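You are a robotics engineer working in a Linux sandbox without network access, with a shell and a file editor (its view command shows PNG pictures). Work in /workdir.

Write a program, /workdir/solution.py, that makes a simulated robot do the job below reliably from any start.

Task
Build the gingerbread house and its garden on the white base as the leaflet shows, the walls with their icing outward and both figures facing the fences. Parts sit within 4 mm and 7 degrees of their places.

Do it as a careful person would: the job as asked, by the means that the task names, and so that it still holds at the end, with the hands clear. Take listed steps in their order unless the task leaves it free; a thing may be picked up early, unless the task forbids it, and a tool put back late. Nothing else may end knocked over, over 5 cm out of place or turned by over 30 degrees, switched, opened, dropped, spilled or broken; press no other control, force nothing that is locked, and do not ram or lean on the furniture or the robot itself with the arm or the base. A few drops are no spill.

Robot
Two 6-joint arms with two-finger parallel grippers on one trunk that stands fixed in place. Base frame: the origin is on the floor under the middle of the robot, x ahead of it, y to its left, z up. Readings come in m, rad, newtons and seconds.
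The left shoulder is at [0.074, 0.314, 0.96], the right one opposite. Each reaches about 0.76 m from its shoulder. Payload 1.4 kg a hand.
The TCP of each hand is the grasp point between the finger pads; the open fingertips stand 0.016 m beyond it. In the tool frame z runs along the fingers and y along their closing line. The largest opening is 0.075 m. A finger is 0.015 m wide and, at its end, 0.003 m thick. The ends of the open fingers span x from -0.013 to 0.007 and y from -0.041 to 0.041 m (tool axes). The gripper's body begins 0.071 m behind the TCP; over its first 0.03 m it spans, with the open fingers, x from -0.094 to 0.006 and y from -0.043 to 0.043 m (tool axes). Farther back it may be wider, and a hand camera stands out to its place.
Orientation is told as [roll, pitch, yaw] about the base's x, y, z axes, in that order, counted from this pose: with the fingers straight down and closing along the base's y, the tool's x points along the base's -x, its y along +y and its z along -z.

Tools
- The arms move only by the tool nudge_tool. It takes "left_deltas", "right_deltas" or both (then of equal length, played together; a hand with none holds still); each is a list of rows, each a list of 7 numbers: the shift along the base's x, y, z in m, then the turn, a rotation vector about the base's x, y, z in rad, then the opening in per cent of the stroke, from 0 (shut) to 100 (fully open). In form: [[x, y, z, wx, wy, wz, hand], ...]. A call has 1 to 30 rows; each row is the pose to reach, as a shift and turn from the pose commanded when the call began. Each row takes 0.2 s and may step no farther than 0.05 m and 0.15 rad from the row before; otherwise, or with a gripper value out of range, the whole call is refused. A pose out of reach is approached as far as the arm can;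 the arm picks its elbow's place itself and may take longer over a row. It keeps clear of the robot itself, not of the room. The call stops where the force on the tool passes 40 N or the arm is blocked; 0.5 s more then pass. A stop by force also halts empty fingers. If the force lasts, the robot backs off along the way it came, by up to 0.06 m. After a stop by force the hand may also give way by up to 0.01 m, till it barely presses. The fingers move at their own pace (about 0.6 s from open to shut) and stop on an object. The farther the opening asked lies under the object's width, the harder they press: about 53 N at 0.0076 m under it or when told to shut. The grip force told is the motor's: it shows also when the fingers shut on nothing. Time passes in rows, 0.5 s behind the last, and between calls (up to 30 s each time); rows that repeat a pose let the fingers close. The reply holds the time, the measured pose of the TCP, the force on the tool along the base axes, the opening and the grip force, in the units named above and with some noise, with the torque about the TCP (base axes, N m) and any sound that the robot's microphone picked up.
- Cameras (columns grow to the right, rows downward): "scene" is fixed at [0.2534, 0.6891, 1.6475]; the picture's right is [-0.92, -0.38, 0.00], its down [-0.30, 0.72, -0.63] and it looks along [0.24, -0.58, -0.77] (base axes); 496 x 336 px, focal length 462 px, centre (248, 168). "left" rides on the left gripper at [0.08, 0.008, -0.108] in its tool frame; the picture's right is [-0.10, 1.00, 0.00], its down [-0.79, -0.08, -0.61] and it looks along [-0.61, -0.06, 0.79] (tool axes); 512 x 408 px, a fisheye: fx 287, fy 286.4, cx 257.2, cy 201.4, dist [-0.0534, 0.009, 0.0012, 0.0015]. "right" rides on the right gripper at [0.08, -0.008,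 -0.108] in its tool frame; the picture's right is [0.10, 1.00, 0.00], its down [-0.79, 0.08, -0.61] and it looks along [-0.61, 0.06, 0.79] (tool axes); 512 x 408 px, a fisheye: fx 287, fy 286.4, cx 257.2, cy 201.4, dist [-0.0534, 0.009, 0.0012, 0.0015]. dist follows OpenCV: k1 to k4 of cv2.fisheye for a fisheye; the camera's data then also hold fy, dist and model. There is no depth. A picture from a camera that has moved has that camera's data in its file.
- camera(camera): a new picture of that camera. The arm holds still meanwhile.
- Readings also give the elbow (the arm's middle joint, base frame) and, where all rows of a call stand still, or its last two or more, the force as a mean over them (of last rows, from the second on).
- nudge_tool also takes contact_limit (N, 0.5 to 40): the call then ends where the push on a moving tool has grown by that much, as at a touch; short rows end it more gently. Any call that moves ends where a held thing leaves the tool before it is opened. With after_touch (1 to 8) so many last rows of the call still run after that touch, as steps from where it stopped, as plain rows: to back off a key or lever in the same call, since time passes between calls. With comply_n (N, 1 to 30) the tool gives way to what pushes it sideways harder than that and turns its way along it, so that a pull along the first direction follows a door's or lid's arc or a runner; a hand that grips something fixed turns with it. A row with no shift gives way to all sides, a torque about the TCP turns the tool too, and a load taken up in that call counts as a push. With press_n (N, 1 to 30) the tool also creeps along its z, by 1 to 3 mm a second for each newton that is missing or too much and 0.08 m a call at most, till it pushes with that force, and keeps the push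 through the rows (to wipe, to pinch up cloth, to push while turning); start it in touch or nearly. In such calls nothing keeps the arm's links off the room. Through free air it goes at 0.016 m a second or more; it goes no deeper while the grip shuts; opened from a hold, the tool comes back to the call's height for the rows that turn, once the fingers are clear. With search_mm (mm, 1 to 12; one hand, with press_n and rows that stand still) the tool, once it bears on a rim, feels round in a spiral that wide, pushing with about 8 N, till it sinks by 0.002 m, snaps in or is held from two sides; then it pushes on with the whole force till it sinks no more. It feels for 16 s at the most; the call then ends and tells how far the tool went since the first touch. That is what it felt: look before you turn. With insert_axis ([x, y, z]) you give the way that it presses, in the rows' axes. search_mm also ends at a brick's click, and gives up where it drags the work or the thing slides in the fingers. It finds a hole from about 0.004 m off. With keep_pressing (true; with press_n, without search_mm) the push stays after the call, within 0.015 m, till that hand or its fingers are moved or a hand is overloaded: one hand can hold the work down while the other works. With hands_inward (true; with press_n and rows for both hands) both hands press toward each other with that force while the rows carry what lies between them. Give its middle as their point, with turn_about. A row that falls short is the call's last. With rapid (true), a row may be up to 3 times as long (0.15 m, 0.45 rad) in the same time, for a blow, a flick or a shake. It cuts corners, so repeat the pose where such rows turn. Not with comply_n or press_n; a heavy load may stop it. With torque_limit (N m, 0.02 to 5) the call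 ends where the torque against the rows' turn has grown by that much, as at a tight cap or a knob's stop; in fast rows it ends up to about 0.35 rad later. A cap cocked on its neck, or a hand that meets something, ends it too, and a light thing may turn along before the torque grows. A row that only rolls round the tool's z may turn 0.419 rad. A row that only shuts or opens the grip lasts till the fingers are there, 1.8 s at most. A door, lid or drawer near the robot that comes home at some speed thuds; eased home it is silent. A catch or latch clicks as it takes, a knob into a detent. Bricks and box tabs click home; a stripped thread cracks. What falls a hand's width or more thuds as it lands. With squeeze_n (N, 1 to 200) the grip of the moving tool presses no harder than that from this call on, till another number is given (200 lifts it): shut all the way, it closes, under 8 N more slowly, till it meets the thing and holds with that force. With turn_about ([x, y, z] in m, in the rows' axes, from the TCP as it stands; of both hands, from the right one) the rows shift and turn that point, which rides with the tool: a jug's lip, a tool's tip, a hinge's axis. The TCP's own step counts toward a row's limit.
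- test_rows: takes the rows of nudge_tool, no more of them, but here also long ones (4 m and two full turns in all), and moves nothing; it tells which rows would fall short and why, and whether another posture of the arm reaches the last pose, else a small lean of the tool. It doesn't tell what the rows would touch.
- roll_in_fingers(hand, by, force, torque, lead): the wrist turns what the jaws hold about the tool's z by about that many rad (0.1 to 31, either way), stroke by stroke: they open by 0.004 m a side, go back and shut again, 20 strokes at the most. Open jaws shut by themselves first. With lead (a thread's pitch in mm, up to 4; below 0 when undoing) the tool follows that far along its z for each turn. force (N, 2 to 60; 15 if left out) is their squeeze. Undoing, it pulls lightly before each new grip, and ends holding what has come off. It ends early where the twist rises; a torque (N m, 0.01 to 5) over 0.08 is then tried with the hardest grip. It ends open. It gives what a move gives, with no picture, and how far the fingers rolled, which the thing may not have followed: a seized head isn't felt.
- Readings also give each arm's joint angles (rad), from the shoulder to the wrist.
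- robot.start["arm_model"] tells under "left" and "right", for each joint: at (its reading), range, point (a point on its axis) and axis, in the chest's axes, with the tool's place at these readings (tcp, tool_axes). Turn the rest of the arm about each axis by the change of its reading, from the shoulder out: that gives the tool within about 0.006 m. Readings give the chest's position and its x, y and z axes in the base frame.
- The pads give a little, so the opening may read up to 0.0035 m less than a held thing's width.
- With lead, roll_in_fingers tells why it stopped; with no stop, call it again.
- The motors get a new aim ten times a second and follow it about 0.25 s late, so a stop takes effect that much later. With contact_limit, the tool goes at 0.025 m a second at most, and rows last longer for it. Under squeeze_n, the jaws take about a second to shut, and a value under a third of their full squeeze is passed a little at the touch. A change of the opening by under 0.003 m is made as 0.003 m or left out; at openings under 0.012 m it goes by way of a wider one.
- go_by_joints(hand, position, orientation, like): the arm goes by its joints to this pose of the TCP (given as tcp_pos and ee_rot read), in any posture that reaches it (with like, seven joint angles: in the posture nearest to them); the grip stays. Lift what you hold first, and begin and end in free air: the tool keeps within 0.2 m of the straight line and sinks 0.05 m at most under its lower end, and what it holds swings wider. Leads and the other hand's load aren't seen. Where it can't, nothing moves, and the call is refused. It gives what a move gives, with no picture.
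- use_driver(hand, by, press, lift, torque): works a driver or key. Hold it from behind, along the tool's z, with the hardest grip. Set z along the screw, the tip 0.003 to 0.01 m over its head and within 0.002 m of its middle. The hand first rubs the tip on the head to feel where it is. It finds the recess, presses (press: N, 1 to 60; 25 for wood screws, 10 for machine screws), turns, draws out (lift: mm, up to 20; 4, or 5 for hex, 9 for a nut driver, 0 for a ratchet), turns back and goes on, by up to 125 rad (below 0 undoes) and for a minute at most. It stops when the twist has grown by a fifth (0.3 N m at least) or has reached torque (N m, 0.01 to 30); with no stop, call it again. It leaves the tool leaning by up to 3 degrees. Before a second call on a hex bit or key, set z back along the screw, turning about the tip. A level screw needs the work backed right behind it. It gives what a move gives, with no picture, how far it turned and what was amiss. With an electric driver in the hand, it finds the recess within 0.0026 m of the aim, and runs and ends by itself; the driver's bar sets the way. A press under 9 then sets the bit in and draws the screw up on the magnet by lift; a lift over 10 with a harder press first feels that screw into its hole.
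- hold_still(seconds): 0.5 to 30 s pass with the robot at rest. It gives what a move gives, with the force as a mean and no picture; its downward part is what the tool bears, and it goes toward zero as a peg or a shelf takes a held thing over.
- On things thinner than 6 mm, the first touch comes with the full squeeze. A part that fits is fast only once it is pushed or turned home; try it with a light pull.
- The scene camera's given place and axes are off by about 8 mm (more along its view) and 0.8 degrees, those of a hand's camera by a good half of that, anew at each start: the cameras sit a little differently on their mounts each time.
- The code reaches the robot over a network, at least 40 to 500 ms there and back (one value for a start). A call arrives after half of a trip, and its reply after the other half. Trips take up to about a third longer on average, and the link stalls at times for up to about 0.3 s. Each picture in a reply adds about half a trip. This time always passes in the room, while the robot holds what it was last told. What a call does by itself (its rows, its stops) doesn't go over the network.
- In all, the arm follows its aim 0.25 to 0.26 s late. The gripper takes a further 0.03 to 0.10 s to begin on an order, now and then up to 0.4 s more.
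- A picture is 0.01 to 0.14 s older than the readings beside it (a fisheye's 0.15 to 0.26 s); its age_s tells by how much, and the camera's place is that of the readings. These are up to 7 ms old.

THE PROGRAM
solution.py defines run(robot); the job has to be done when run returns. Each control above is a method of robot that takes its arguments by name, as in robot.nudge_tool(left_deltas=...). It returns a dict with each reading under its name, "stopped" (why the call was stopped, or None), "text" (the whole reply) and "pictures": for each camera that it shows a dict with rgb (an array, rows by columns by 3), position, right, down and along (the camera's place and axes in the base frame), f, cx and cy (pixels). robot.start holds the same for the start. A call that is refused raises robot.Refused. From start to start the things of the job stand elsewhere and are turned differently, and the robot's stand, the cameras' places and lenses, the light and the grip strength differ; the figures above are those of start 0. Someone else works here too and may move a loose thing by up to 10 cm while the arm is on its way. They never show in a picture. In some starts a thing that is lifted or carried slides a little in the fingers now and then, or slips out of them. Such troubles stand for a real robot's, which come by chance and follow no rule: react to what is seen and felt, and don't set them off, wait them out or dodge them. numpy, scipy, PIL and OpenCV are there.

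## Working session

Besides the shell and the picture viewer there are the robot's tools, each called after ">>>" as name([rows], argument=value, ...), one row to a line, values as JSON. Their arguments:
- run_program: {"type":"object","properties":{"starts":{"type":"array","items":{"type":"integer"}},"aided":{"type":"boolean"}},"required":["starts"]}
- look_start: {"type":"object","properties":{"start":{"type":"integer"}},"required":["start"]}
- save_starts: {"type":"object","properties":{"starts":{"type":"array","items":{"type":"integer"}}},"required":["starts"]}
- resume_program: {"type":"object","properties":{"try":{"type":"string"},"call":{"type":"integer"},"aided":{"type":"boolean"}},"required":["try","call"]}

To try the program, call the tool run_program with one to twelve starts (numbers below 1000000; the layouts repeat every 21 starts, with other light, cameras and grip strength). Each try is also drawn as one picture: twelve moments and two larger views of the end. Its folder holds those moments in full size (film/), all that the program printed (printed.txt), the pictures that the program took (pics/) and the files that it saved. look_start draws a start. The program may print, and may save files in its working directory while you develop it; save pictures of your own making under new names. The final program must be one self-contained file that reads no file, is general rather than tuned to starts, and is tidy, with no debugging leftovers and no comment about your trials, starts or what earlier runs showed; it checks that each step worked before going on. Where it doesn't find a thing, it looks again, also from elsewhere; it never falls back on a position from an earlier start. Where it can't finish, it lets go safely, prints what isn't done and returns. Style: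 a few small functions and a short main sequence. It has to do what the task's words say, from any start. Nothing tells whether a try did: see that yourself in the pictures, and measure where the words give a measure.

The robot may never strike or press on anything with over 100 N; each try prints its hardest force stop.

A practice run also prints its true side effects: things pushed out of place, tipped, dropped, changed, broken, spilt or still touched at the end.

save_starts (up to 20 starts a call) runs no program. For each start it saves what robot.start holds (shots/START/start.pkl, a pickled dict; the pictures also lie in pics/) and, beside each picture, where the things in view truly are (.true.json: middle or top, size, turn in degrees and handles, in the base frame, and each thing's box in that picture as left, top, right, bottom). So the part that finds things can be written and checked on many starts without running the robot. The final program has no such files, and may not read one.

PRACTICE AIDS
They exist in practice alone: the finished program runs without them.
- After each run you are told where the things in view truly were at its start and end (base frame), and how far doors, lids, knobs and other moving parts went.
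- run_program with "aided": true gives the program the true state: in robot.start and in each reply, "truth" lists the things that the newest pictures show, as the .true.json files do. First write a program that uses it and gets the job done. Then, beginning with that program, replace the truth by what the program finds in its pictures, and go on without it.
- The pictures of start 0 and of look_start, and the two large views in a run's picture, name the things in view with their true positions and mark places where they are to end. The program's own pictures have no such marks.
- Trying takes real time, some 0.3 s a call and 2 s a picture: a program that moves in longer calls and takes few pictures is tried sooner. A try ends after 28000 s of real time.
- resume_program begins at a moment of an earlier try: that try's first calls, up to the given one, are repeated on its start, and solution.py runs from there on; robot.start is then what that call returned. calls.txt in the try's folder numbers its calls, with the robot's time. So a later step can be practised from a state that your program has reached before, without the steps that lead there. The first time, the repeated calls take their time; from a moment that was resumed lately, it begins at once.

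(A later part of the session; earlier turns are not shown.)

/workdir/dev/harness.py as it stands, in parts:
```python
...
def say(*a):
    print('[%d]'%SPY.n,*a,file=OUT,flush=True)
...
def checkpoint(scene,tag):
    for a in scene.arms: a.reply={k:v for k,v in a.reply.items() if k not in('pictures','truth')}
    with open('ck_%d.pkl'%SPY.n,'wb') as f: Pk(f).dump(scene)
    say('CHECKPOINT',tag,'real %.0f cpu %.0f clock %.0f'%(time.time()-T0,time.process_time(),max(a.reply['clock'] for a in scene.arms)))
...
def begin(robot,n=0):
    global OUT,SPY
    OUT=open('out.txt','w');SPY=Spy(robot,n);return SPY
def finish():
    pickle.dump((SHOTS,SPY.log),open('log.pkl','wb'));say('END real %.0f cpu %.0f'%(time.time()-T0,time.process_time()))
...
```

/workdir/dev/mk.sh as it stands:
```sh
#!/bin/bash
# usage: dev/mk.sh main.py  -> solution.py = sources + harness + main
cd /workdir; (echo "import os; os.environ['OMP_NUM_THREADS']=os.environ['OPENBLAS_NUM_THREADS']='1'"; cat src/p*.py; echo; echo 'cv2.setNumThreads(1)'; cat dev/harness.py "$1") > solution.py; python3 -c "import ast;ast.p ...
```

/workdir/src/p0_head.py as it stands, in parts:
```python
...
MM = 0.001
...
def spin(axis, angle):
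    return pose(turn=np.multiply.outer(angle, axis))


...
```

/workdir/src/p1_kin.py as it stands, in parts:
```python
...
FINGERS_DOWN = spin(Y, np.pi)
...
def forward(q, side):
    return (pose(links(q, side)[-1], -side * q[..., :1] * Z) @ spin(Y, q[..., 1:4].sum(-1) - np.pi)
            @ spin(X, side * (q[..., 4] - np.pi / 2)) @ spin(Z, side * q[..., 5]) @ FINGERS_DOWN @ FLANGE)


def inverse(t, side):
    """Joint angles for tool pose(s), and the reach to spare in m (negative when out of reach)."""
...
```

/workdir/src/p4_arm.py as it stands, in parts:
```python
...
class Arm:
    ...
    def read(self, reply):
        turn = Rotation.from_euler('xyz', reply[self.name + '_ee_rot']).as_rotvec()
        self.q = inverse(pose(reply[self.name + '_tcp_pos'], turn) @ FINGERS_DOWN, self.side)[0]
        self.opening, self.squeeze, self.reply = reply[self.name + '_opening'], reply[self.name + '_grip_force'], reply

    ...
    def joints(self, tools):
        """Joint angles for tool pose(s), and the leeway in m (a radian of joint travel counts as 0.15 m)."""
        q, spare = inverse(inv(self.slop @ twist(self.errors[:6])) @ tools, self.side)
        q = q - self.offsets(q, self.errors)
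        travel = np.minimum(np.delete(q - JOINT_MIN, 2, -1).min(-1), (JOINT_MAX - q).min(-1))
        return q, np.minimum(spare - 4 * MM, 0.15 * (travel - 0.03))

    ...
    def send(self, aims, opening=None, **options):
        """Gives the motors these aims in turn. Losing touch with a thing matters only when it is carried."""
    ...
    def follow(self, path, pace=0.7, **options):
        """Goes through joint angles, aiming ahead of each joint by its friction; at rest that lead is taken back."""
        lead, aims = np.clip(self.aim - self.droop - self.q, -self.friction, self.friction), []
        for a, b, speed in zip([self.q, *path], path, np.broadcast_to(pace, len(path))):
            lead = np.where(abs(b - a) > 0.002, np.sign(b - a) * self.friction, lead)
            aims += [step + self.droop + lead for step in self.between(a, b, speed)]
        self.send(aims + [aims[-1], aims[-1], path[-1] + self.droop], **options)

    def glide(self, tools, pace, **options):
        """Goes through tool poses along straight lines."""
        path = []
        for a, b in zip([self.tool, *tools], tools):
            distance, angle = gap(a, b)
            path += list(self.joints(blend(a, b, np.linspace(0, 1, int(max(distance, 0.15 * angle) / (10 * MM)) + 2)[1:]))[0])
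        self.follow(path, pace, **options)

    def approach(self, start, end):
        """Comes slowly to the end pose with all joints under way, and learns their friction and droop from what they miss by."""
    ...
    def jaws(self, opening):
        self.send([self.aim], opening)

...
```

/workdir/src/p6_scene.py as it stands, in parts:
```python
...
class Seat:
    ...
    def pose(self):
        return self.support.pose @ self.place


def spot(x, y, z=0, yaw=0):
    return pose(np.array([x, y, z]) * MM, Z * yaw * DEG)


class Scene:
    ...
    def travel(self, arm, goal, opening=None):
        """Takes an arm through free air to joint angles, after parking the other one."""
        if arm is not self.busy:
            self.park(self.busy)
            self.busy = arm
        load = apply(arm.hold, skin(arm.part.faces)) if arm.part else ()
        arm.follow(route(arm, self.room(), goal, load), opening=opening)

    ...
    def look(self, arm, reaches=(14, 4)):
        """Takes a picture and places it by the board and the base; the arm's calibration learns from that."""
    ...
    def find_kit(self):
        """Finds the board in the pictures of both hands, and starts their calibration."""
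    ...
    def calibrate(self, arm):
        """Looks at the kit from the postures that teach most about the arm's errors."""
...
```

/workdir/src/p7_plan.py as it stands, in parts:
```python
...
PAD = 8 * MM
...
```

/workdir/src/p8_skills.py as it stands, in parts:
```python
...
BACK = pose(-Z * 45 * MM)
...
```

View /workdir/tmp/m.png

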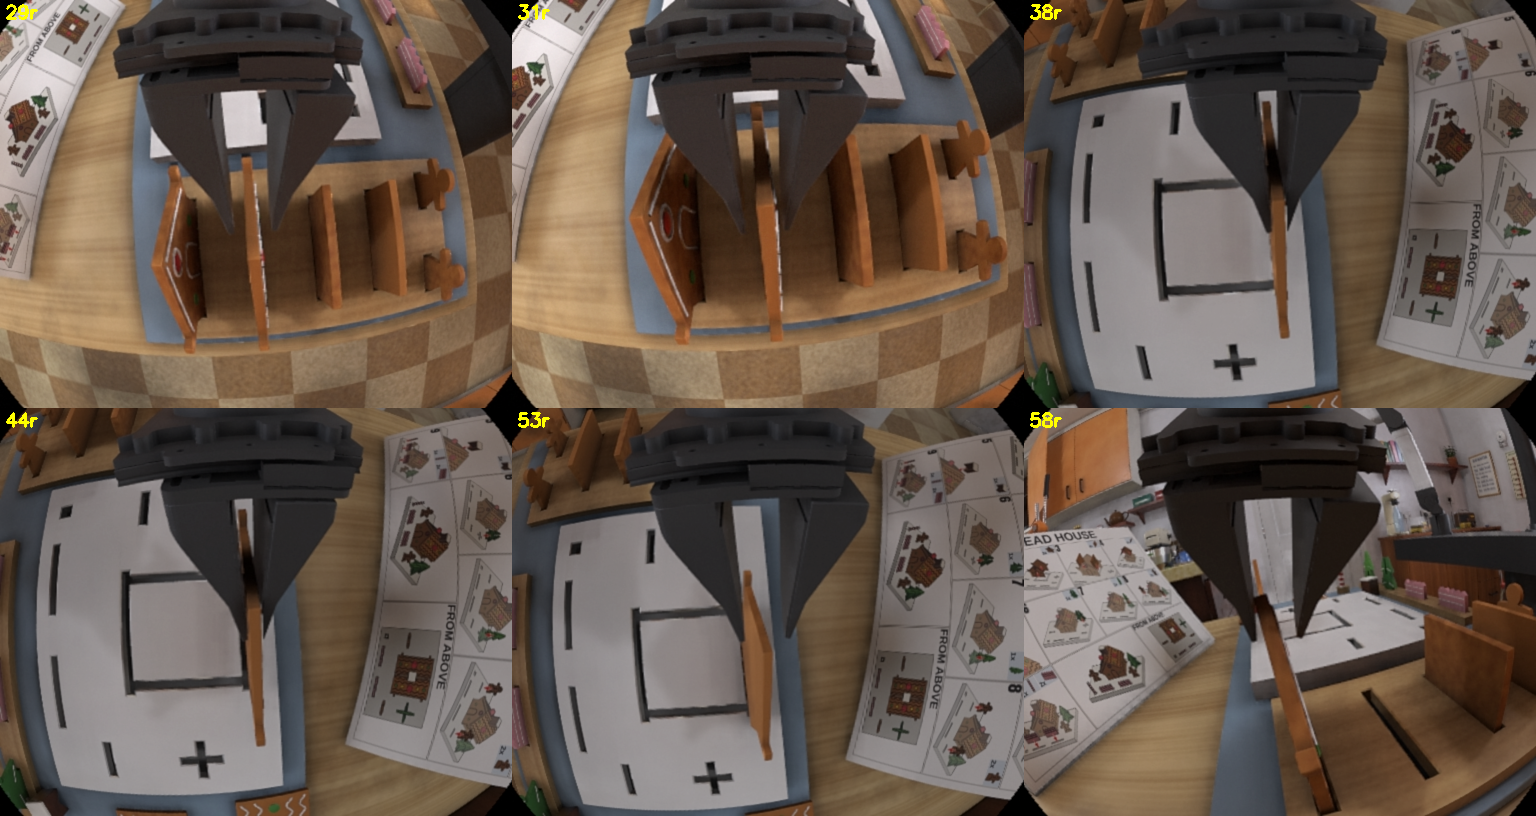

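```bash
cd /workdir && for r in 020_start11 021_start11 021_start3 022_start11 023_start11 024_start11 024_start6 024_start2 025_start6; do echo == $r; grep -v -E "CHECKPOINT|rest|cage|seen|kit|slop|leant" runs/$r/out.txt | cut -c1-200 | head -24; done
```

```text
== 020_start11
[33]   at [-0.3 -4.4 -0.5] [ 0.1  0.1 -5.1] 
[37] A 1.5 B 1.5 41.6/ 4|41.3/19|41.3/19  air 8.6/ 0|5.2/ 0|5.2/ 0 dt 1.0 1.0
[41] A 2.0 B 1.5 42.4/ 0|41.3/20|41.3/20  air 8.6/ 0|4.7/ 0|4.7/ 0 dt 1.0 1.3
[45] A 2.5 B 1.5 42.4/ 0|41.3/21|41.3/20  air 9.1/ 0|5.7/ 0|5.7/ 0 dt 1.0 1.3
[49] A 3.0 B 1.5 43.4/ 0|41.3/20|41.3/20  air 9.6/ 0|5.5/ 0|5.5/ 0 dt 1.1 1.0
[53] A 4.0 B 1.5 44.5/ 0|41.3/20|41.3/21  air 11.4/ 0|4.7/ 0|4.7/ 0 dt 1.0 1.0
[57] A 6.0 B 1.5 46.3/ 0|41.3/20|41.3/21  air 12.7/ 0|5.7/ 0|5.7/ 0 dt 0.8 1.0
[61] A 12.0 B 1.5 52.3/ 0|41.3/20|41.3/20  air 18.7/ 0|5.2/ 0|5.2/ 0 dt 1.0 1.0
[65] A 1.5 B 2.5 41.6/ 2|41.1/28|41.1/28  air 8.6/ 0|4.4/ 0|4.4/ 0 dt 1.0 1.0
[69] A 2.0 B 2.5 42.1/ 0|41.3/26|41.3/26  air 8.8/ 0|4.9/ 0|4.9/ 0 dt 1.0 1.0
[73] A 2.5 B 2.5 42.4/ 0|41.3/25|41.3/25  air 9.9/ 0|3.9/ 0|3.9/ 0 dt 1.0 1.0
[77] A 3.0 B 2.5 43.4/ 0|41.3/25|41.3/25  air 9.9/ 0|3.9/ 0|3.9/ 0 dt 1.0 1.1
[81] A 4.0 B 2.5 44.2/ 0|41.3/26|41.3/26  air 10.9/ 0|3.9/ 0|3.9/ 0 dt 1.0 1.0
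[85] A 6.0 B 2.5 46.3/ 0|41.3/25|41.3/25  air 12.7/ 0|3.4/ 0|3.4/ 0 dt 1.0 1.0
[89] A 12.0 B 2.5 52.3/ 0|41.3/25|41.3/25  air 18.5/ 0|4.9/ 0|4.9/ 0 dt 0.8 1.0
[93] A 1.5 B 3.5 41.6/ 1|41.1/34|41.1/33  air 8.1/ 0|4.2/ 0|4.2/ 0 dt 1.0 1.2
[97] A 2.0 B 3.5 42.1/ 0|41.1/30|41.1/30  air 8.3/ 0|2.6/ 0|2.6/ 0 dt 1.0 1.0
[101] A 2.5 B 3.5 42.1/ 0|41.1/31|41.1/30  air 9.4/ 0|2.9/ 0|2.9/ 0 dt 1.0 1.5
[105] A 3.0 B 3.5 43.2/ 0|41.1/30|41.1/30  air 9.6/ 0|3.1/ 0|3.1/ 0 dt 1.0 1.5
[109] A 4.0 B 3.5 44.2/ 0|41.1/30|41.1/30  air 11.2/ 0|4.2/ 0|4.2/ 0 dt 1.0 1.5
[113] A 6.0 B 3.5 46.3/ 0|41.1/31|41.1/31  air 13.3/ 0|4.4/ 0|4.4/ 0 dt 0.8 1.5
[117] A 12.0 B 3.5 52.3/ 0|41.1/30|41.1/30  air 19.5/ 0|2.9/ 0|2.9/ 0 dt 1.0 1.6
[121] A 1.5 B 1.5 41.6/ 2|41.3/19|41.3/19  air 7.5/ 0|4.9/ 0|4.9/ 0 dt 1.0 1.0
[125] A 2.0 B 1.5 42.4/ 0|41.3/21|41.3/20  air 8.1/ 0|6.2/ 0|6.2/ 0 dt 1.0 1.2
== 021_start11
[260] END real 290 cpu 1
== 021_start3
[260] END real 348 cpu 1
== 022_start11
[31]   wall [ 1.1  1.1 -1.7] [-0.1 -0.  -0.1] 
[34] STOPPED stopped in row 1 (left hand): the held thing left the tool; the commanded pose is now the measured one
[44]  9.5 5.5 10.1>5.5/ 2 2.0s |  8.8>5.7/ 0 1.0s |  9.1>5.7/ 0 1.3s |  9.4>6.0/ 0 1.3s
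[47]  9.5 5.0  9.9>4.7/48 1.1s
[53]   wall [-1.2  0.7  0.1] [-0.3 -0.   0.2] 
[56] STOPPED stopped in row 1 (left hand): the held thing left the tool; the commanded pose is now the measured one
[66]  9.5 5.5 10.1>5.7/ 0 2.1s |  9.4>5.5/ 3 1.0s |  8.8>5.7/ 1 1.3s |  9.4>5.5/ 3 1.3s
[69]  9.5 5.0  8.8>4.9/ 1 1.3s
[75]   gable [ 0.6 -0.9  1.6] [ 0.3 -0.1 -0.1] 
[78] STOPPED stopped in row 1 (left hand): the held thing left the tool; the commanded pose is now the measured one
[79]  9.5 5.5  9.9>4.4/35 2.3s
[85]   gable [-0.1  0.1 -1.4] [-0.1 -0.1  0. ] 
[97]  9.5 5.5  8.8>6.5/ 8 1.2s |  9.1>5.7/ 0 1.3s |  9.1>6.2/ 0 1.4s |  8.6>5.5/ 0 1.0s
[103]  9.5 5.0  8.8>5.7/ 0 1.3s |  9.1>4.9/ 4 1.2s
[109]   figure [-0.4 -1.   0.9] [ 0.1 -0.   0.1] 
[115] STOPPED stopped in row 1 (left hand): the held thing left the tool; the commanded pose is now the measured one
[116]  9.5 5.5  9.9>6.5/ 6 1.0s |  9.4>4.4/36 1.9s
[122]   figure [ 0.7 -1.1 -0.5] [ 0.1 -0.1  0.1] 
[125]  9.5 5.5  8.8>5.2/39 1.0s
[133]   forked tree [-0.5  0.3 -0.9] [-0.1 -0.1  0. ] 
[136] STOPPED stopped in row 1 (right hand): the held thing left the tool; the commanded pose is now the measured one
[137]  9.5 5.5  9.1>4.7/36 2.2s
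[143]   pointed tree [1.4 0.1 0.2] [ 0.1  0.2 -0.3] 
[146] STOPPED stopped in row 1 (right hand): the held thing left the tool; the commanded pose is now the measured one
== 023_start11
[67] wall 9.8 6.1 0 10.1>6.8/ 5 1.2s| 9.4>6.2/ 0 1.3s|10.1>6.5/ 0 1.2s| 8.8>5.7/ 0 1.0s| 9.6>5.2/ 1 1.0s|10.4>6.8/ 0 1.2s| 9.4>6.8/ 0 1.2s| 9.4>7.0/ 0 1.0s| 9.6>5.5/ 0 1.0s| 9.1>6.0/ 0 1.0s| 9.9>5.7/ 
[76] wall 13 6.1 0 13.3>4.4/34 1.2s
[118] gable 9.8 0 10  8.8>6.2/11 1.5s|10.1>6.2/10 1.1s|10.1>6.2/ 9 1.0s|10.1>6.2/ 9 1.0s|10.4>6.2/ 9 1.0s|10.4>6.2/ 9 1.0s|10.4>6.2/ 9 1.1s|10.4>6.2/ 9 1.0s|10.1>6.2/ 9 1.0s|10.4>6.2/ 9 1.0s|10.4>6.2/
[160] gable 13 0 10 13.3>5.7/11 1.7s|12.7>5.7/12 1.0s|12.7>5.7/11 1.7s|12.7>5.7/12 1.3s|12.7>5.7/10 1.5s|12.7>5.7/11 1.7s|12.7>5.7/10 1.7s|12.7>5.7/11 1.5s|12.7>5.7/11 1.7s|12.7>5.7/11 1.5s|12.7>5.7/1
[202] figure 9.8 6.6 0  9.4>7.0/ 4 1.3s| 9.9>7.0/ 5 1.3s| 9.6>7.0/ 1 1.3s| 9.9>7.0/ 5 1.1s| 9.9>6.8/ 6 1.0s| 9.4>7.0/ 5 1.0s| 9.9>7.5/ 0 1.0s| 9.1>7.0/ 4 1.3s| 9.9>6.8/ 5 1.3s| 9.4>7.0/ 0 1.4s| 9.9>7.
[232] figure 20 6.6 0 20.3>7.0/ 2 1.1s|20.0>7.0/ 5 1.0s|20.0>7.0/ 6 1.0s|20.0>7.0/ 6 1.0s|20.0>7.0/ 6 1.0s|20.0>7.0/ 5 1.0s|20.0>7.0/ 6 1.0s|20.0>7.0/ 5 1.0s|20.0>6.8/ 5 1.0s|19.8>6.8/ 5 1.0s|19.8>7.3
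[255] forked tree 9.8 0 7 10.1>4.9/51 1.0s| 9.6>4.9/ 9 1.0s| 9.9>4.9/ 7 1.0s| 9.9>5.2/ 6 1.0s|10.1>4.4/ 7 1.5s
[270] STOPPED stopped in row 1 (right hand): the held thing left the tool; the commanded pose is now the measured one
[271] pointed tree 13 4.5 12 13.5>6.5/ 8 1.0s|13.5>6.5/ 8 1.0s|13.5>2.6/51 2.7s
[273] END real 274 cpu 7
== 024_start11
[35] STOPPED stopped in row 1 (left hand): the held thing left the tool; the commanded pose is now the measured one
[54] wall [(6.6, 0), (9.8, 0), (4.5, 0)] 6.8/3 9.6/0 4.9/4 | 6.0/0 9.9/0 4.9/6 | 5.7/0 9.6/0 4.7/1 | 7.3/0 10.4/0 4.4/3
[86] wall [(6.35, 0)] 7.0/0 | 6.2/0 | 6.5/0 | 7.3/0 | 6.5/0 | 6.8/0 | 6.0/1
[100] gable [(6.6, 0), (0, 12)] 6.8/4 4.9/11 | 6.0/0 4.4/12
[114] STOPPED stopped in row 1 (left hand): the held thing left the tool; the commanded pose is now the measured one
[115] gable [(6.6, 0), (3.5, 0)] 6.5/0 5.5/6 | 5.7/0 3.4/41
[161] figure [(6.6, 0), (9.8, 0), (4.5, 0)] 7.0/2 9.9/0 6.5/14 | 7.0/1 9.9/0 6.5/13 | 7.0/1 9.9/0 6.5/13 | 7.0/1 10.1/0 6.5/11 | 7.3/0 10.1/0 5.5/6 | 7.0/0 9.9/0 5.5/8 | 6.8/0 9.6/0 5.5/5
[193] figure [(6.35, 0)] 6.8/0 | 5.7/1 | 5.7/1 | 5.7/1 | 5.7/2 | 5.7/1 | 5.7/1
[234] forked tree [(6.6, 0), (0, 12)] 7.0/2 5.2/11 | 6.5/0 4.9/11 | 6.0/0 4.7/12 | 7.3/0 4.7/11 | 7.3/0 4.7/12 | 7.3/0 4.7/12 | 7.3/0 4.7/12
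[253] pointed tree [(6.6, 0), (3.5, 0)] 6.8/0 5.2/10 | 6.2/0 5.2/10 | 6.2/0 3.9/4
[255] END real 358 cpu 16
== 024_start6
[44] wall [(6.6, 0), (3.5, 0)] 7.0/2 5.0/18 | 6.2/0 4.8/13 | 5.8/1 4.0/44
[60] STOPPED stopped in row 1 (left hand): the held thing left the tool; the commanded pose is now the measured one
[73] wall [(6.6, 0), (9.8, 0), (4.5, 0)] 6.8/4 9.2/0 6.2/14 | 6.8/2 9.6/0 4.8/0 | 7.4/0 10.4/0 4.8/0 | 7.6/0 9.0/0 4.2/4
[81] gable [(6.35, 0)] 4.4/36
[120] gable [(6.6, 0), (0, 12)] 7.0/1 5.2/12 | 6.4/0 4.8/13 | 7.4/0 4.8/12 | 7.6/0 4.8/13 | 7.4/0 4.8/13 | 7.4/0 4.8/12 | 7.4/0 4.8/12
[129] figure [(6.6, 0), (3.5, 0)] 7.2/0 4.4/9
[139] STOPPED stopped in row 1 (left hand): the held thing left the tool; the commanded pose is now the measured one
[176] figure [(6.6, 0), (9.8, 0), (4.5, 0)] 6.6/0 9.2/0 5.0/0 | 6.0/0 10.0/0 4.8/3 | 7.6/0 12.4/0 4.8/5 | 7.4/0 10.4/0 4.8/0 | 7.6/0 9.2/0 4.8/2 | 7.6/0 10.0/0 4.8/4 | 7.4/0 10.4/0 4.8/0
[209] forked tree [(6.35, 0)] 6.8/4 | 6.8/0 | 5.6/1 | 7.4/0 | 6.8/0 | 5.6/1 | 7.2/0
[248] pointed tree [(6.6, 0), (0, 12)] 6.8/3 4.8/11 | 7.4/0 4.6/13 | 7.2/0 4.6/13 | 7.2/0 4.6/13 | 7.2/0 4.6/13 | 7.2/0 4.6/12 | 7.2/0 4.6/13
[250] END real 366 cpu 17
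== 024_start2
[64] wall [(6.6, 0), (0, 12)] 6.7/4 4.9/12 | 5.9/2 4.6/11 | 7.0/0 4.6/12 | 7.0/0 4.6/13 | 7.0/0 4.6/13 | 7.0/0 4.6/12 | 7.0/0 4.6/13
[88] STOPPED stopped in row 1 (left hand): the held thing left the tool; the commanded pose is now the measured one
[89] wall [(6.6, 0), (3.5, 0)] 7.0/1 4.9/11 | 7.6/0 4.9/9 | 5.7/0 4.9/10 | 5.7/0 2.4/52
[123] STOPPED stopped in row 1 (left hand): the held thing left the tool; the commanded pose is now the measured one
[136] gable [(6.6, 0), (9.8, 0), (4.5, 0)] 7.0/2 10.0/0 6.2/13 | 7.0/2 9.7/0 6.2/14 | 7.0/2 9.7/0 6.2/13 | 7.0/2 10.0/0 6.2/13 | 7.0/0 9.7/0 4.9/3 | 5.9/0 10.0/0 4.9/6 | 7.6/0 9.2/0 4.9/4
[169] gable [(6.35, 0)] 6.7/5 | 5.7/17 | 5.9/3 | 6.2/0 | 6.5/0 | 6.7/0 | 6.2/3
[209] figure [(6.6, 0), (0, 12)] 6.7/4 5.4/11 | 6.7/0 5.1/12 | 6.2/0 4.6/12 | 7.6/0 4.9/12 | 7.6/0 4.9/12 | 7.6/0 4.6/12 | 7.6/0 4.9/12
[223] figure [(6.6, 0), (3.5, 0)] 7.6/0 5.1/44 | 5.9/0 4.3/5
[246] STOPPED stopped in row 1 (right hand): the held thing left the tool; the commanded pose is now the measured one
[247] forked tree [(6.6, 0), (9.8, 0), (4.5, 0)] 7.0/1 10.0/0 6.5/13 | 7.3/0 10.3/0 5.7/6 | 7.3/0 10.3/0 4.1/46
[279] pointed tree [(6.35, 0)] 7.0/4 | 6.7/5 | 6.7/0 | 7.3/0 | 6.7/0 | 7.3/0 | 6.7/0
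[281] END real 535 cpu 17
== 025_start6
[1] ['stopped', 'text', 'every row is in reach', 'truth', 'pictures'] every row is in reach
[12] 75 9.5 1.3:9.8/0 3.0:9.8/0
[23] 75 9.5 1.3:9.6/0 2.8:9.6/0
[34] 75 9.5 1.2:8.6/0 2.9:8.6/0
[45] 75 9.5 1.2:10.0/0 2.8:10.0/0
[56] 75 20 0.8:20.4/0 2.2:20.4/0
[67] 75 20 1.2:20.4/0 2.7:20.4/0
[78] 75 20 0.8:19.8/0 2.3:19.8/0
[89] 75 20 1.3:19.8/0 2.7:19.8/0
[100] 40 9.5 1.2:9.6/0 2.7:9.6/0
[111] 40 9.5 0.8:9.4/0 2.3:9.4/0
[122] 40 9.5 0.8:8.8/0 2.3:8.8/0
[133] 40 9.5 1.3:9.6/0 2.8:9.6/0
[144] 20 6.5 0.8:7.4/0 2.2:7.4/0
[155] 20 6.5 1.2:6.8/0 2.7:6.8/0
[166] 20 6.5 1.2:5.6/0 2.8:5.6/0
[177] 20 6.5 0.8:7.4/0 2.3:7.4/0
[188] 9.8 4.5 1.3:3.8/0 2.8:3.8/0
[199] 9.8 4.5 1.3:4.8/0 2.7:4.8/0
[210] 9.8 4.5 1.2:5.2/0 2.7:5.2/0
[221] 9.8 4.5 1.3:4.6/0 2.8:4.6/0
[232] 13 9.5 0.8:9.2/0 2.3:9.2/0
[243] 13 9.5 1.3:10.2/0 2.8:10.2/0
[254] 13 9.5 1.4:10.2/0 3.0:10.2/0
```

```bash
cd /workdir && ls runs/024_start11 dev; cat dev/m2.py; tail -42 runs/024_start11/solution.py 2>/dev/null | cut -c1-220
```

```text
dev:
__pycache__
base.py
ctl0.py
ctl1.py
edgeres.py
harness.py
kin.py
lib0.py
m1.py
m2.py
m3.py
mk.sh
mont.py
show.py
vis0.py

runs/024_start11:
calls.txt
ck_26.pkl
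film
film.png
log.pkl
out.txt
pics
printed.txt
solution.py
def run(robot):
    robot=begin(robot,0)
    try:
        r=robot.test_rows(left_deltas=[[0,0,0.001,0,0,0,100]]);say(list(r.keys()),r['text'][:300])
        for a,b in ((75,9.5),(75,20),(40,9.5),(20,6.5),(9.8,4.5),(13,9.5)):
          for k in range(4):
            robot.nudge_tool(left_deltas=[[0,0,0,0,0,0,a/.75]]);t=robot.hold_still(seconds=0.5)['clock']
            r=robot.nudge_tool(left_deltas=[[0,0,0.003*(-1)**k,0,0,0,b/.75]]);o=[r]
            for j in range(7): o.append(robot.camera(camera='left') if k==0 and a==75 and b==9.5 else robot.test_rows(left_deltas=[[0,0,0.001,0,0,0,100]]))
            o.append(robot.hold_still(seconds=0.5))
            say(a,b,' '.join('%.1f:%.1f/%.0f'%(r['clock']-t,r['left_opening']*1e3,r['left_grip_force']) for r in o if 'left_opening' in r))
    except Exception: say(traceback.format_exc())
    finally: finish()
        if not hasattr(a,'friction'): a.friction,a.droop=np.array([5, 15, 10, 9, 9.5, 8]) * 1e-3, np.array([0, -3.5, -6, 0, 0, 0]) * 1e-3
    return scene
SHOTS=[]
_fit=fit
def fit(views,bodies,masks,freedoms,reaches=(14,4)):
    r=_fit(views,bodies,masks,freedoms,reaches)
    for v in views:
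        if not hasattr(v,'n'): v.n=SPY.n
        SHOTS.append((v.n,v.pose.copy(),[(b.name,b.pose.copy()) for b in bodies+masks],[m.pose.copy() for m in v.masks],{b.name:a for b,a in r[1].items() if b.name in('base','board')}))
    return r
def begin(robot,n=0):
    global OUT,SPY
    OUT=open('out.txt','w');SPY=Spy(robot,n);return SPY
def finish():
    pickle.dump((SHOTS,SPY.log),open('log.pkl','wb'));say('END real %.0f cpu %.0f'%(time.time()-T0,time.process_time()))
def desc(l):
    g=l.grip;return str((at(g,Z*PAD)*1e3).round())+' %s c%.1f tilt%3d cam%s lean %d/%d open %d/%d to %s'%(l.arm.name[0],l.cost,np.degrees(np.arccos(-g[2,2])),'dn' if g[2,0]<0 else 'up',round(l.source.lean/DEG),round(l.ta
def run(robot):
    robot=begin(robot,0)
    try:
        S=Scene(robot)
        for arm in S.arms: arm.follow([inverse(pose((0.24, 0.5 * arm.side, 0.99)) @ FINGERS_DOWN, arm.side)[0]])
        S.find_kit();S.busy=S.arms[0]
        for arm in S.arms[::-1]: S.calibrate(arm)
        checkpoint(S,'calibrated');L,R=S.arms
        sh=int(round((S.board.pose[1,3]+0.1)/0.05));rng=np.random.default_rng(sh)
        M=[[(6.6,0),(0,12)],[(6.6,0),(3.5,0)],[(6.6,0),(9.8,0),(4.5,0)],[(6.35,0)]]
        for j,(i,arm,z) in enumerate(((2,L,48),(3,L,48),(1,L,80),(0,L,80),(4,L,45),(5,L,45),(8,R,36),(9,R,60))):
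            p=S.parts[i];T=p.pose@spot(0,0,z)@FINGERS_DOWN@spin(Z,np.pi/2)@pose(-Z*PAD);m=M[(j+sh)%4]
            if arm.joints(T)[1]<0.002: T=T@spin(Z,np.pi)
            S.travel(arm,arm.joints(T@BACK)[0],0.03);S.look(arm)
            o=[]
            for k in range(7):
                arm.send([arm.aim],0.025,squeeze_n=200);arm.approach(T@pose(-Z*0.02),T@pose(Y*rng.uniform(-1,1)*MM));arm.jaws(0.018);x=[]
                for b,sq in m:
                    arm.send([arm.aim],b*MM,**({'squeeze_n':sq} if sq else {}));x.append('%.1f/%.0f'%(arm.opening*1e3,arm.squeeze))
                o.append(' '.join(x))
                if arm.opening<4.5*MM: break
            say(p.name,m,' | '.join(o))
            arm.send([arm.aim],0.03,squeeze_n=200);arm.glide([T@BACK],0.4)
    except Exception: say(traceback.format_exc())
    finally: finish()
```

```bash
cd /workdir && cat > dev/m4.py <<'EOF'
def run(robot):
    robot=begin(robot,0)
    try:
        S=Scene(robot);st=int(os.getcwd().split('start')[1])
        for arm in S.arms: arm.follow([inverse(pose((0.24, 0.5 * arm.side, 0.99)) @ FINGERS_DOWN, arm.side)[0]])
        S.find_kit();S.busy=S.arms[0]
        for arm in S.arms[::-1]: S.calibrate(arm)
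        checkpoint(S,'calibrated');L,R=S.arms
        sh=st//21;rng=np.random.default_rng(st)
        M=[(25,3),(25,5),(25,7),(25,10),(14,5)]
        for j,(i,arm,z) in enumerate(((2,L,48),(3,L,48),(1,L,80),(0,L,80),(4,L,45),(5,L,45),(6,L,28),(7,R,28),(8,R,36),(9,R,60))):
            p=S.parts[i];T=p.pose@spot(0,0,z)@FINGERS_DOWN@spin(Z,np.pi/2)@pose(-Z*PAD);a,n=M[(j+sh)%5]
            if arm.joints(T)[1]<0.002: T=T@spin(Z,np.pi)
            S.travel(arm,arm.joints(T@BACK)[0],0.03);S.look(arm)
            o=[];arm.approach(T@pose(-Z*0.02),T)
            for k in range(3):
                arm.jaws(a*MM);t=arm.reply['clock'];arm.send([arm.aim],0,squeeze_n=n)
                o.append('%.1f/%.0f %.1fs'%(arm.opening*1e3,arm.squeeze,arm.reply['clock']-t))
                arm.send([arm.aim],0.025,squeeze_n=200)
            say('RES',a,n,p.name,' | '.join(o))
            arm.jaws(0.03);arm.glide([T@BACK],0.4)
    except Exception: say(traceback.format_exc())
    finally: finish()
EOF
dev/mk.sh dev/m4.py
```

```text
(no output)
```

>>> run_program(starts=[32,48,65,91,111])

```text
start 32: the program ran to its end; ended at 334 s after 170 calls; force stops 0; side effects: none; picture: runs/026_start32/film.png
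truly, at the start (base frame, m): gingerbread gable middle [0.535, 0.245, 0.807], turned -90.0 degrees; gingerbread wall middle [0.425, 0.245, 0.784], turned -90.0 degrees; gingerbread roof panel middle [0.437, -0.248, 0.764], turned 0.0 degrees; gingerbread figure middle [0.31, 0.287, 0.787], turned -90.0 degrees; wafer fence middle [0.28, 0.055, 0.772], turned -90.0 degrees; gingerbread gable middle [0.48, 0.245, 0.807], turned -90.0 degrees; gingerbread wall middle [0.37, 0.245, 0.784], turned -90.0 degrees; gingerbread roof panel middle [0.567, -0.23, 0.764], turned -71.0 degrees; gingerbread figure middle [0.31, 0.203, 0.787], turned -90.0 degrees; wafer fence middle [0.28, -0.055, 0.772], turned -90.0 degrees; chocolate chimney middle [0.344, -0.194, 0.772], turned 81.0 degrees; forked tree half middle [0.28, -0.165, 0.792], turned -90.0 degrees; pointed tree half middle [0.28, -0.268, 0.799], turned -90.0 degrees; peppermint stick middle [0.35, -0.285, 0.787], turned -90.0 degrees; pastry board middle [0.42, 0.0, 0.754], turned -90.0 degrees; grooved house base middle [0.46, 0.0, 0.763], turned -90.0 degrees
truly, at the end (base frame, m): gingerbread gable middle [0.556, 0.244, 0.802], turned -90.0 degrees; gingerbread wall middle [0.426, 0.245, 0.784], turned -90.0 degrees; gingerbread roof panel middle [0.437, -0.248, 0.764], turned 0.0 degrees; gingerbread figure middle [0.31, 0.287, 0.787], turned -90.0 degrees; wafer fence middle [0.281, 0.055, 0.772], turned -90.0 degrees; gingerbread wall middle [0.37, 0.245, 0.784], turned -90.0 degrees; gingerbread roof panel middle [0.567, -0.23, 0.764], turned -71.0 degrees; gingerbread figure middle [0.31, 0.203, 0.787], turned -90.0 degrees; wafer fence middle [0.281, -0.055, 0.772], turned -90.0 degrees; chocolate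 chimney middle [0.344, -0.194, 0.772], turned 81.0 degrees; forked tree half middle [0.28, -0.165, 0.792], turned -90.0 degrees; pointed tree half middle [0.282, -0.268, 0.799], turned -90.0 degrees; peppermint stick middle [0.35, -0.285, 0.787], turned -90.0 degrees; grooved house base middle [0.46, 0.0, 0.763], turned -90.0 degrees; pastry board middle [0.42, 0.0, 0.754], turned -90.0 degrees

start 48: the program ran to its end; ended at 373 s after 169 calls; force stops 0; side effects: ginger fence0 broken; picture: runs/026_start48/film.png
truly, at the start (base frame, m): gingerbread gable middle [0.535, 0.195, 0.807], turned -90.0 degrees; gingerbread wall middle [0.425, 0.195, 0.784], turned -90.0 degrees; gingerbread roof panel middle [0.437, -0.298, 0.764], turned 0.0 degrees; gingerbread figure middle [0.31, 0.237, 0.787], turned -90.0 degrees; wafer fence middle [0.28, 0.005, 0.772], turned -90.0 degrees; gingerbread gable middle [0.48, 0.195, 0.807], turned -90.0 degrees; gingerbread wall middle [0.37, 0.195, 0.784], turned -90.0 degrees; gingerbread roof panel middle [0.613, -0.324, 0.761], turned -176.0 degrees; gingerbread figure middle [0.31, 0.153, 0.787], turned -90.0 degrees; wafer fence middle [0.28, -0.105, 0.772], turned -90.0 degrees; chocolate chimney middle [0.531, -0.337, 0.772], turned 118.0 degrees; forked tree half middle [0.28, -0.215, 0.792], turned -90.0 degrees; pointed tree half middle [0.28, -0.318, 0.799], turned -90.0 degrees; peppermint stick middle [0.35, -0.335, 0.787], turned -90.0 degrees; pastry board middle [0.42, -0.05, 0.754], turned -90.0 degrees; grooved house base middle [0.46, -0.05, 0.763], turned -90.0 degrees
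truly, at the end (base frame, m): gingerbread gable middle [0.535, 0.195, 0.807], turned -90.0 degrees; gingerbread wall middle [0.426, 0.195, 0.784], turned -90.0 degrees; gingerbread roof panel middle [0.437, -0.298, 0.764], turned 0.0 degrees; wafer fence middle [0.282, 0.005, 0.772], turned -90.0 degrees; gingerbread gable middle [0.481, 0.195, 0.807], turned -90.0 degrees; gingerbread wall middle [0.37, 0.195, 0.784], turned -90.0 degrees; gingerbread roof panel middle [0.614, -0.324, 0.761], turned -177.0 degrees; gingerbread figure middle [0.309, 0.153, 0.787], turned -90.0 degrees; wafer fence middle [0.281, -0.105, 0.772], turned -90.0 degrees; chocolate chimney middle [0.531, -0.337, 0.772], turned 118.0 degrees; forked tree half middle [0.281, -0.215, 0.792], turned -90.0 degrees; pointed tree half middle [0.281, -0.318, 0.799], turned -90.0 degrees; peppermint stick middle [0.35, -0.335, 0.787], turned -90.0 degrees; grooved house base middle [0.46, -0.05, 0.763], turned -90.0 degrees; pastry board middle [0.42, -0.05, 0.754], turned -90.0 degrees

start 65: the program ran to its end; ended at 345 s after 171 calls; force stops 0; side effects: ginger fence0 broken; ginger fence1 broken; picture: runs/026_start65/film.png
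truly, at the start (base frame, m): gingerbread gable middle [0.535, 0.145, 0.807], turned -90.0 degrees; gingerbread wall middle [0.425, 0.145, 0.784], turned -90.0 degrees; gingerbread roof panel middle [0.437, -0.348, 0.764], turned 0.0 degrees; gingerbread figure middle [0.31, 0.187, 0.787], turned -90.0 degrees; wafer fence middle [0.28, -0.045, 0.772], turned -90.0 degrees; gingerbread gable middle [0.48, 0.145, 0.807], turned -90.0 degrees; gingerbread wall middle [0.37, 0.145, 0.784], turned -90.0 degrees; gingerbread roof panel middle [0.566, -0.368, 0.764], turned 151.0 degrees; gingerbread figure middle [0.31, 0.103, 0.787], turned -90.0 degrees; wafer fence middle [0.28, -0.155, 0.772], turned -90.0 degrees; chocolate chimney middle [0.635, -0.233, 0.755], turned 18.0 degrees; forked tree half middle [0.28, -0.265, 0.792], turned -90.0 degrees; pointed tree half middle [0.28, -0.368, 0.799], turned -90.0 degrees; peppermint stick middle [0.35, -0.385, 0.787], turned -90.0 degrees; grooved house base middle [0.46, -0.1, 0.763], turned -90.0 degrees; pastry board middle [0.42, -0.1, 0.754], turned -90.0 degrees
truly, at the end (base frame, m): gingerbread gable middle [0.536, 0.145, 0.807], turned -90.0 degrees; gingerbread wall middle [0.425, 0.145, 0.784], turned -90.0 degrees; gingerbread roof panel middle [0.437, -0.348, 0.764], turned 0.0 degrees; gingerbread figure middle [0.311, 0.187, 0.787], turned -90.0 degrees; wafer fence middle [0.281, -0.045, 0.772], turned -91.0 degrees; gingerbread gable middle [0.481, 0.145, 0.807], turned -90.0 degrees; gingerbread wall middle [0.371, 0.145, 0.784], turned -91.0 degrees; gingerbread roof panel middle [0.566, -0.368, 0.764], turned 151.0 degrees; gingerbread figure middle [0.31, 0.103, 0.787], turned -90.0 degrees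; wafer fence middle [0.28, -0.155, 0.772], turned -90.0 degrees; chocolate chimney middle [0.635, -0.233, 0.755], turned 18.0 degrees; forked tree half middle [0.281, -0.265, 0.792], turned -90.0 degrees; pointed tree half middle [0.281, -0.368, 0.799], turned -90.0 degrees; peppermint stick middle [0.35, -0.385, 0.787], turned -90.0 degrees; grooved house base middle [0.46, -0.1, 0.763], turned -90.0 degrees; pastry board middle [0.42, -0.1, 0.754], turned -90.0 degrees

start 91: the program ran to its end; ended at 338 s after 170 calls; force stops 0; side effects: ginger wall0 broken; ginger fence0 broken; picture: runs/026_start91/film.png
truly, at the start (base frame, m): gingerbread gable middle [0.535, 0.195, 0.807], turned -90.0 degrees; gingerbread wall middle [0.425, 0.195, 0.784], turned -90.0 degrees; gingerbread roof panel middle [0.43, -0.329, 0.764], turned 172.0 degrees; gingerbread figure middle [0.31, 0.237, 0.787], turned -90.0 degrees; wafer fence middle [0.28, 0.005, 0.772], turned -90.0 degrees; gingerbread gable middle [0.48, 0.195, 0.807], turned -90.0 degrees; gingerbread wall middle [0.37, 0.195, 0.784], turned -90.0 degrees; gingerbread roof panel middle [0.547, -0.298, 0.764], turned 0.0 degrees; gingerbread figure middle [0.31, 0.153, 0.787], turned -90.0 degrees; wafer fence middle [0.28, -0.105, 0.772], turned -90.0 degrees; chocolate chimney middle [0.337, -0.379, 0.772], turned -158.0 degrees; forked tree half middle [0.28, -0.215, 0.792], turned -90.0 degrees; pointed tree half middle [0.28, -0.318, 0.799], turned -90.0 degrees; peppermint stick middle [0.35, -0.335, 0.787], turned -90.0 degrees; pastry board middle [0.42, -0.05, 0.754], turned -90.0 degrees; grooved house base middle [0.46, -0.05, 0.763], turned -90.0 degrees
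truly, at the end (base frame, m): gingerbread wall middle [0.431, 0.195, 0.784], turned -90.0 degrees; gingerbread roof panel middle [0.43, -0.329, 0.764], turned 172.0 degrees; gingerbread figure middle [0.297, 0.236, 0.784], turned -90.0 degrees; wafer fence middle [0.281, 0.005, 0.772], turned -90.0 degrees; gingerbread gable middle [0.48, 0.195, 0.807], turned -90.0 degrees; gingerbread wall middle [0.381, 0.195, 0.782], turned -90.0 degrees; gingerbread roof panel middle [0.547, -0.298, 0.764], turned 0.0 degrees; gingerbread figure middle [0.31, 0.153, 0.787], turned -90.0 degrees; wafer fence middle [0.281, -0.105, 0.772], turned -90.0 degrees; chocolate chimney middle [0.337, -0.379, 0.772], turned -158.0 degrees; forked tree half middle [0.28, -0.215, 0.792], turned -90.0 degrees; pointed tree half middle [0.28, -0.318, 0.799], turned -90.0 degrees; peppermint stick middle [0.35, -0.335, 0.787], turned -90.0 degrees; grooved house base middle [0.46, -0.05, 0.763], turned -90.0 degrees; pastry board middle [0.42, -0.05, 0.754], turned -90.0 degrees

start 111: the program ran to its end; ended at 327 s after 169 calls; force stops 0; side effects: ginger fence0 broken; picture: runs/026_start111/film.png
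truly, at the start (base frame, m): gingerbread gable middle [0.535, 0.195, 0.807], turned -90.0 degrees; gingerbread wall middle [0.425, 0.195, 0.784], turned -90.0 degrees; gingerbread roof panel middle [0.437, -0.298, 0.764], turned 0.0 degrees; gingerbread figure middle [0.31, 0.237, 0.787], turned -90.0 degrees; wafer fence middle [0.28, 0.005, 0.772], turned -90.0 degrees; gingerbread gable middle [0.48, 0.195, 0.807], turned -90.0 degrees; gingerbread wall middle [0.37, 0.195, 0.784], turned -90.0 degrees; gingerbread roof panel middle [0.613, -0.324, 0.761], turned -176.0 degrees; gingerbread figure middle [0.31, 0.153, 0.787], turned -90.0 degrees; wafer fence middle [0.28, -0.105, 0.772], turned -90.0 degrees; chocolate chimney middle [0.531, -0.337, 0.772], turned 118.0 degrees; forked tree half middle [0.28, -0.215, 0.792], turned -90.0 degrees; pointed tree half middle [0.28, -0.318, 0.799], turned -90.0 degrees; peppermint stick middle [0.35, -0.335, 0.787], turned -90.0 degrees; pastry board middle [0.42, -0.05, 0.754], turned -90.0 degrees; grooved house base middle [0.46, -0.05, 0.763], turned -90.0 degrees
truly, at the end (base frame, m): gingerbread gable middle [0.552, 0.195, 0.804], turned -90.0 degrees; gingerbread wall middle [0.426, 0.195, 0.784], turned -90.0 degrees; gingerbread roof panel middle [0.437, -0.298, 0.764], turned 0.0 degrees; gingerbread figure middle [0.321, 0.237, 0.785], turned -90.0 degrees; wafer fence middle [0.282, 0.005, 0.772], turned -90.0 degrees; gingerbread gable middle [0.482, 0.195, 0.807], turned -90.0 degrees; gingerbread wall middle [0.37, 0.195, 0.784], turned -90.0 degrees; gingerbread roof panel middle [0.614, -0.324, 0.761], turned -177.0 degrees; gingerbread figure middle [0.309, 0.153, 0.787], turned -90.0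 degrees; wafer fence middle [0.281, -0.105, 0.772], turned -90.0 degrees; chocolate chimney middle [0.531, -0.337, 0.772], turned 118.0 degrees; forked tree half middle [0.274, -0.215, 0.792], turned -90.0 degrees; pointed tree half middle [0.288, -0.318, 0.799], turned -90.0 degrees; peppermint stick middle [0.35, -0.335, 0.787], turned -90.0 degrees; grooved house base middle [0.46, -0.05, 0.763], turned -90.0 degrees; pastry board middle [0.42, -0.05, 0.754], turned -90.0 degrees
```

```bash
cd /workdir; cat runs/02[6-9]_*/out.txt | grep -E "RES" | cut -d' ' -f3- | sort -n -k2,2 -k1,1; cat runs/02[6-9]_*/out.txt | grep -v RES | cut -c1-150 | tail -20
```

```text
25 3 fence 4.2/4 2.6s | 3.1/51 2.1s | 2.9/20 2.1s
25 3 fence 4.4/6 2.6s | 3.6/6 2.8s | 2.8/27 2.0s
25 3 figure 5.1/6 2.5s | 5.1/5 2.0s | 5.1/7 2.5s
25 3 figure 5.9/7 2.5s | 5.7/5 2.5s | 5.7/6 2.7s
25 3 forked tree 5.4/7 2.7s | 5.0/7 2.8s | 5.0/7 2.7s
25 3 gable 5.1/7 2.8s | 5.1/6 2.8s | 5.1/7 2.7s
25 3 gable 5.8/5 2.5s | 5.8/6 2.5s | 5.5/6 2.5s
25 3 pointed tree 5.1/6 2.5s | 5.1/8 2.6s | 5.1/5 2.5s
25 3 wall 6.1/7 2.5s | 6.1/6 2.5s | 6.1/6 2.5s
25 3 wall 6.4/7 2.4s | 5.6/7 2.7s | 4.4/7 2.6s
14 5 fence 4.7/3 1.6s | 4.7/7 1.2s | 3.6/6 1.8s
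14 5 fence 5.0/4 2.0s | 5.0/5 1.4s | 5.0/5 1.4s
14 5 figure 4.8/6 1.8s | 4.4/10 1.8s | 4.0/8 2.0s
14 5 figure 6.8/3 1.2s | 6.8/4 1.0s | 6.5/6 1.1s
14 5 forked tree 6.2/18 1.2s | 5.4/5 1.8s | 5.7/4 1.2s
14 5 gable 4.6/6 1.7s | 4.1/6 1.8s | 4.1/7 1.9s
14 5 gable 6.2/18 1.4s | 5.1/53 1.5s | 4.5/9 2.1s
14 5 pointed tree 5.1/52 1.2s | 3.7/8 1.9s | 4.1/4 1.1s
14 5 wall 5.2/58 1.3s | 4.0/9 1.7s | 2.8/59 1.3s
14 5 wall 6.2/7 1.7s | 6.2/8 1.2s | 4.8/6 1.8s
25 5 fence 5.1/52 1.9s | 3.4/6 2.6s | 3.4/8 2.5s
25 5 fence 6.0/7 2.5s | 4.4/6 2.6s | 4.0/7 2.6s
25 5 figure 5.7/6 2.6s | 5.4/8 2.5s | 5.4/7 2.7s
25 5 figure 6.1/7 2.7s | 5.9/8 2.8s | 5.8/8 2.7s
25 5 forked tree 5.4/6 2.6s | 5.4/7 2.5s | 5.4/7 2.6s
25 5 gable 6.1/20 1.8s | 6.1/8 2.7s | 6.1/8 2.6s
25 5 gable 6.4/8 2.5s | 5.6/8 2.5s | 5.6/9 2.5s
25 5 pointed tree 5.3/8 2.7s | 5.3/8 2.7s | 5.3/8 2.8s
25 5 wall 5.8/8 2.5s | 5.4/8 2.5s | 5.4/8 2.5s
25 5 wall 6.2/7 2.6s | 5.7/7 2.6s | 5.7/6 2.3s
25 7 fence 5.1/5 2.6s | 4.9/6 2.5s | 4.1/6 2.5s
25 7 fence 6.1/6 2.5s | 5.1/6 2.5s | 4.8/8 2.5s
25 7 figure 5.1/6 2.7s | 5.1/7 2.8s | 5.1/7 2.8s
25 7 figure 6.0/7 2.5s | 5.9/7 2.6s | 5.8/7 2.6s
25 7 forked tree 5.6/8 2.6s | 5.6/9 2.6s | 5.6/8 2.5s
25 7 gable 6.0/8 2.5s | 6.0/8 2.6s | 5.6/8 2.6s
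25 7 gable 6.1/8 2.5s | 5.8/8 2.5s | 5.4/8 2.5s
25 7 pointed tree 6.5/6 2.0s | 5.6/9 2.5s | 5.6/9 2.5s
25 7 wall 5.4/8 2.6s | 5.4/8 2.5s | 5.4/6 2.5s
25 7 wall 6.1/8 2.7s | 6.1/8 2.7s | 5.9/11 2.1s
25 10 fence 4.6/10 2.7s | 3.8/11 2.8s | 3.0/10 2.8s
25 10 fence 5.1/9 2.5s | 4.6/10 2.5s | 4.6/10 2.0s
25 10 figure 5.5/11 2.6s | 5.5/11 2.4s | 5.3/12 2.6s
25 10 figure 6.0/20 1.9s | 5.6/13 2.6s | 4.8/13 2.6s
25 10 forked tree 6.1/18 2.0s | 5.4/11 2.5s | 4.1/11 2.6s
25 10 gable 5.1/11 2.5s | 5.1/12 2.5s | 5.1/12 2.5s
25 10 gable 6.5/9 2.1s | 5.9/21 1.8s | 6.2/11 2.0s
25 10 pointed tree 6.0/13 2.5s | 6.0/12 2.0s | 6.0/13 2.8s
25 10 wall 5.3/12 2.8s | 4.5/11 2.7s | 3.7/13 2.7s
25 10 wall 6.0/12 2.6s | 6.1/10 2.1s | 5.6/12 2.5s
[26] CHECKPOINT calibrated real 120 cpu 11 clock 83
[169] END real 317 cpu 17
[27] CHECKPOINT calibrated real 121 cpu 11 clock 88
[170] END real 315 cpu 17
[26] CHECKPOINT calibrated real 108 cpu 9 clock 91
[169] END real 303 cpu 15
[26] CHECKPOINT calibrated real 117 cpu 11 clock 84
[171] END real 319 cpu 16
[27] CHECKPOINT calibrated real 120 cpu 11 clock 84
[170] END real 324 cpu 16
```

```bash
cd /workdir && cat > dev/m4.py <<'EOF'
def run(robot):
    robot=begin(robot,0)
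    try:
        S=Scene(robot);st=int(os.getcwd().split('start')[1])
        for arm in S.arms: arm.follow([inverse(pose((0.24, 0.5 * arm.side, 0.99)) @ FINGERS_DOWN, arm.side)[0]])
        S.find_kit();S.busy=S.arms[0]
        for arm in S.arms[::-1]: S.calibrate(arm)
        checkpoint(S,'calibrated');L,R=S.arms
        sh=st//21;rng=np.random.default_rng(st)
        def rows(arm,ops,dz,**kw):
            n=len(ops);r=robot.nudge_tool(**{arm.name+'_deltas':[[0,0,dz*MM*min(i+1,n-1-i),0,0,0,o/.75] for i,o in enumerate(ops)]},**kw);arm.read(r);arm.grip=ops[-1]*MM
            if r['stopped']: arm.sent,arm.aim=forward(arm.q,arm.side),arm.q
            return '%.1f/%.0f%s'%(arm.opening*1e3,arm.squeeze,'!' if r['stopped'] else '')
        M={'A':lambda a:rows(a,[4.8],0),'B':lambda a:rows(a,[4.8,4.8],1),'C':lambda a:rows(a,[4.8,4.8,4.8,4.8],1,rapid=True),
           'D':lambda a:rows(a,[13],0) and rows(a,list(np.linspace(12,4.8,10)),0.2),'E':lambda a:rows(a,[12.5],0) and rows(a,[4.8,4.8,4.8],1),'F':lambda a:rows(a,[6.6],0),
           'G':lambda a:rows(a,[8.2],0) and rows(a,[4.8,4.8],1)}
        for j,(i,arm,z) in enumerate(((2,L,48),(3,L,48),(1,L,80),(0,L,80),(4,L,45),(5,L,45),(6,L,28),(7,R,28),(8,R,36),(9,R,60))):
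            p=S.parts[i];T=p.pose@spot(0,0,z)@FINGERS_DOWN@spin(Z,np.pi/2)@pose(-Z*PAD);m='ABCDEFG'[(j+3*sh)%7]
            if arm.joints(T)[1]<0.002: T=T@spin(Z,np.pi)
            S.travel(arm,arm.joints(T@BACK)[0],0.025);S.look(arm)
            o=[];arm.approach(T@pose(-Z*0.02),T)
            for k in range(8):
                t=arm.reply['clock'];o.append(M[m](arm)+' %.1fs'%(arm.reply['clock']-t));bad=arm.opening<5.4*MM or arm.squeeze>25
                rows(arm,[25],0)
                if bad: break
            say('RES',m,st,p.name,' | '.join(o))
            arm.jaws(0.03);arm.glide([T@BACK],0.4)
    except Exception: say(traceback.format_exc())
    finally: finish()
EOF
dev/mk.sh dev/m4.py
```

```text
(no output)
```

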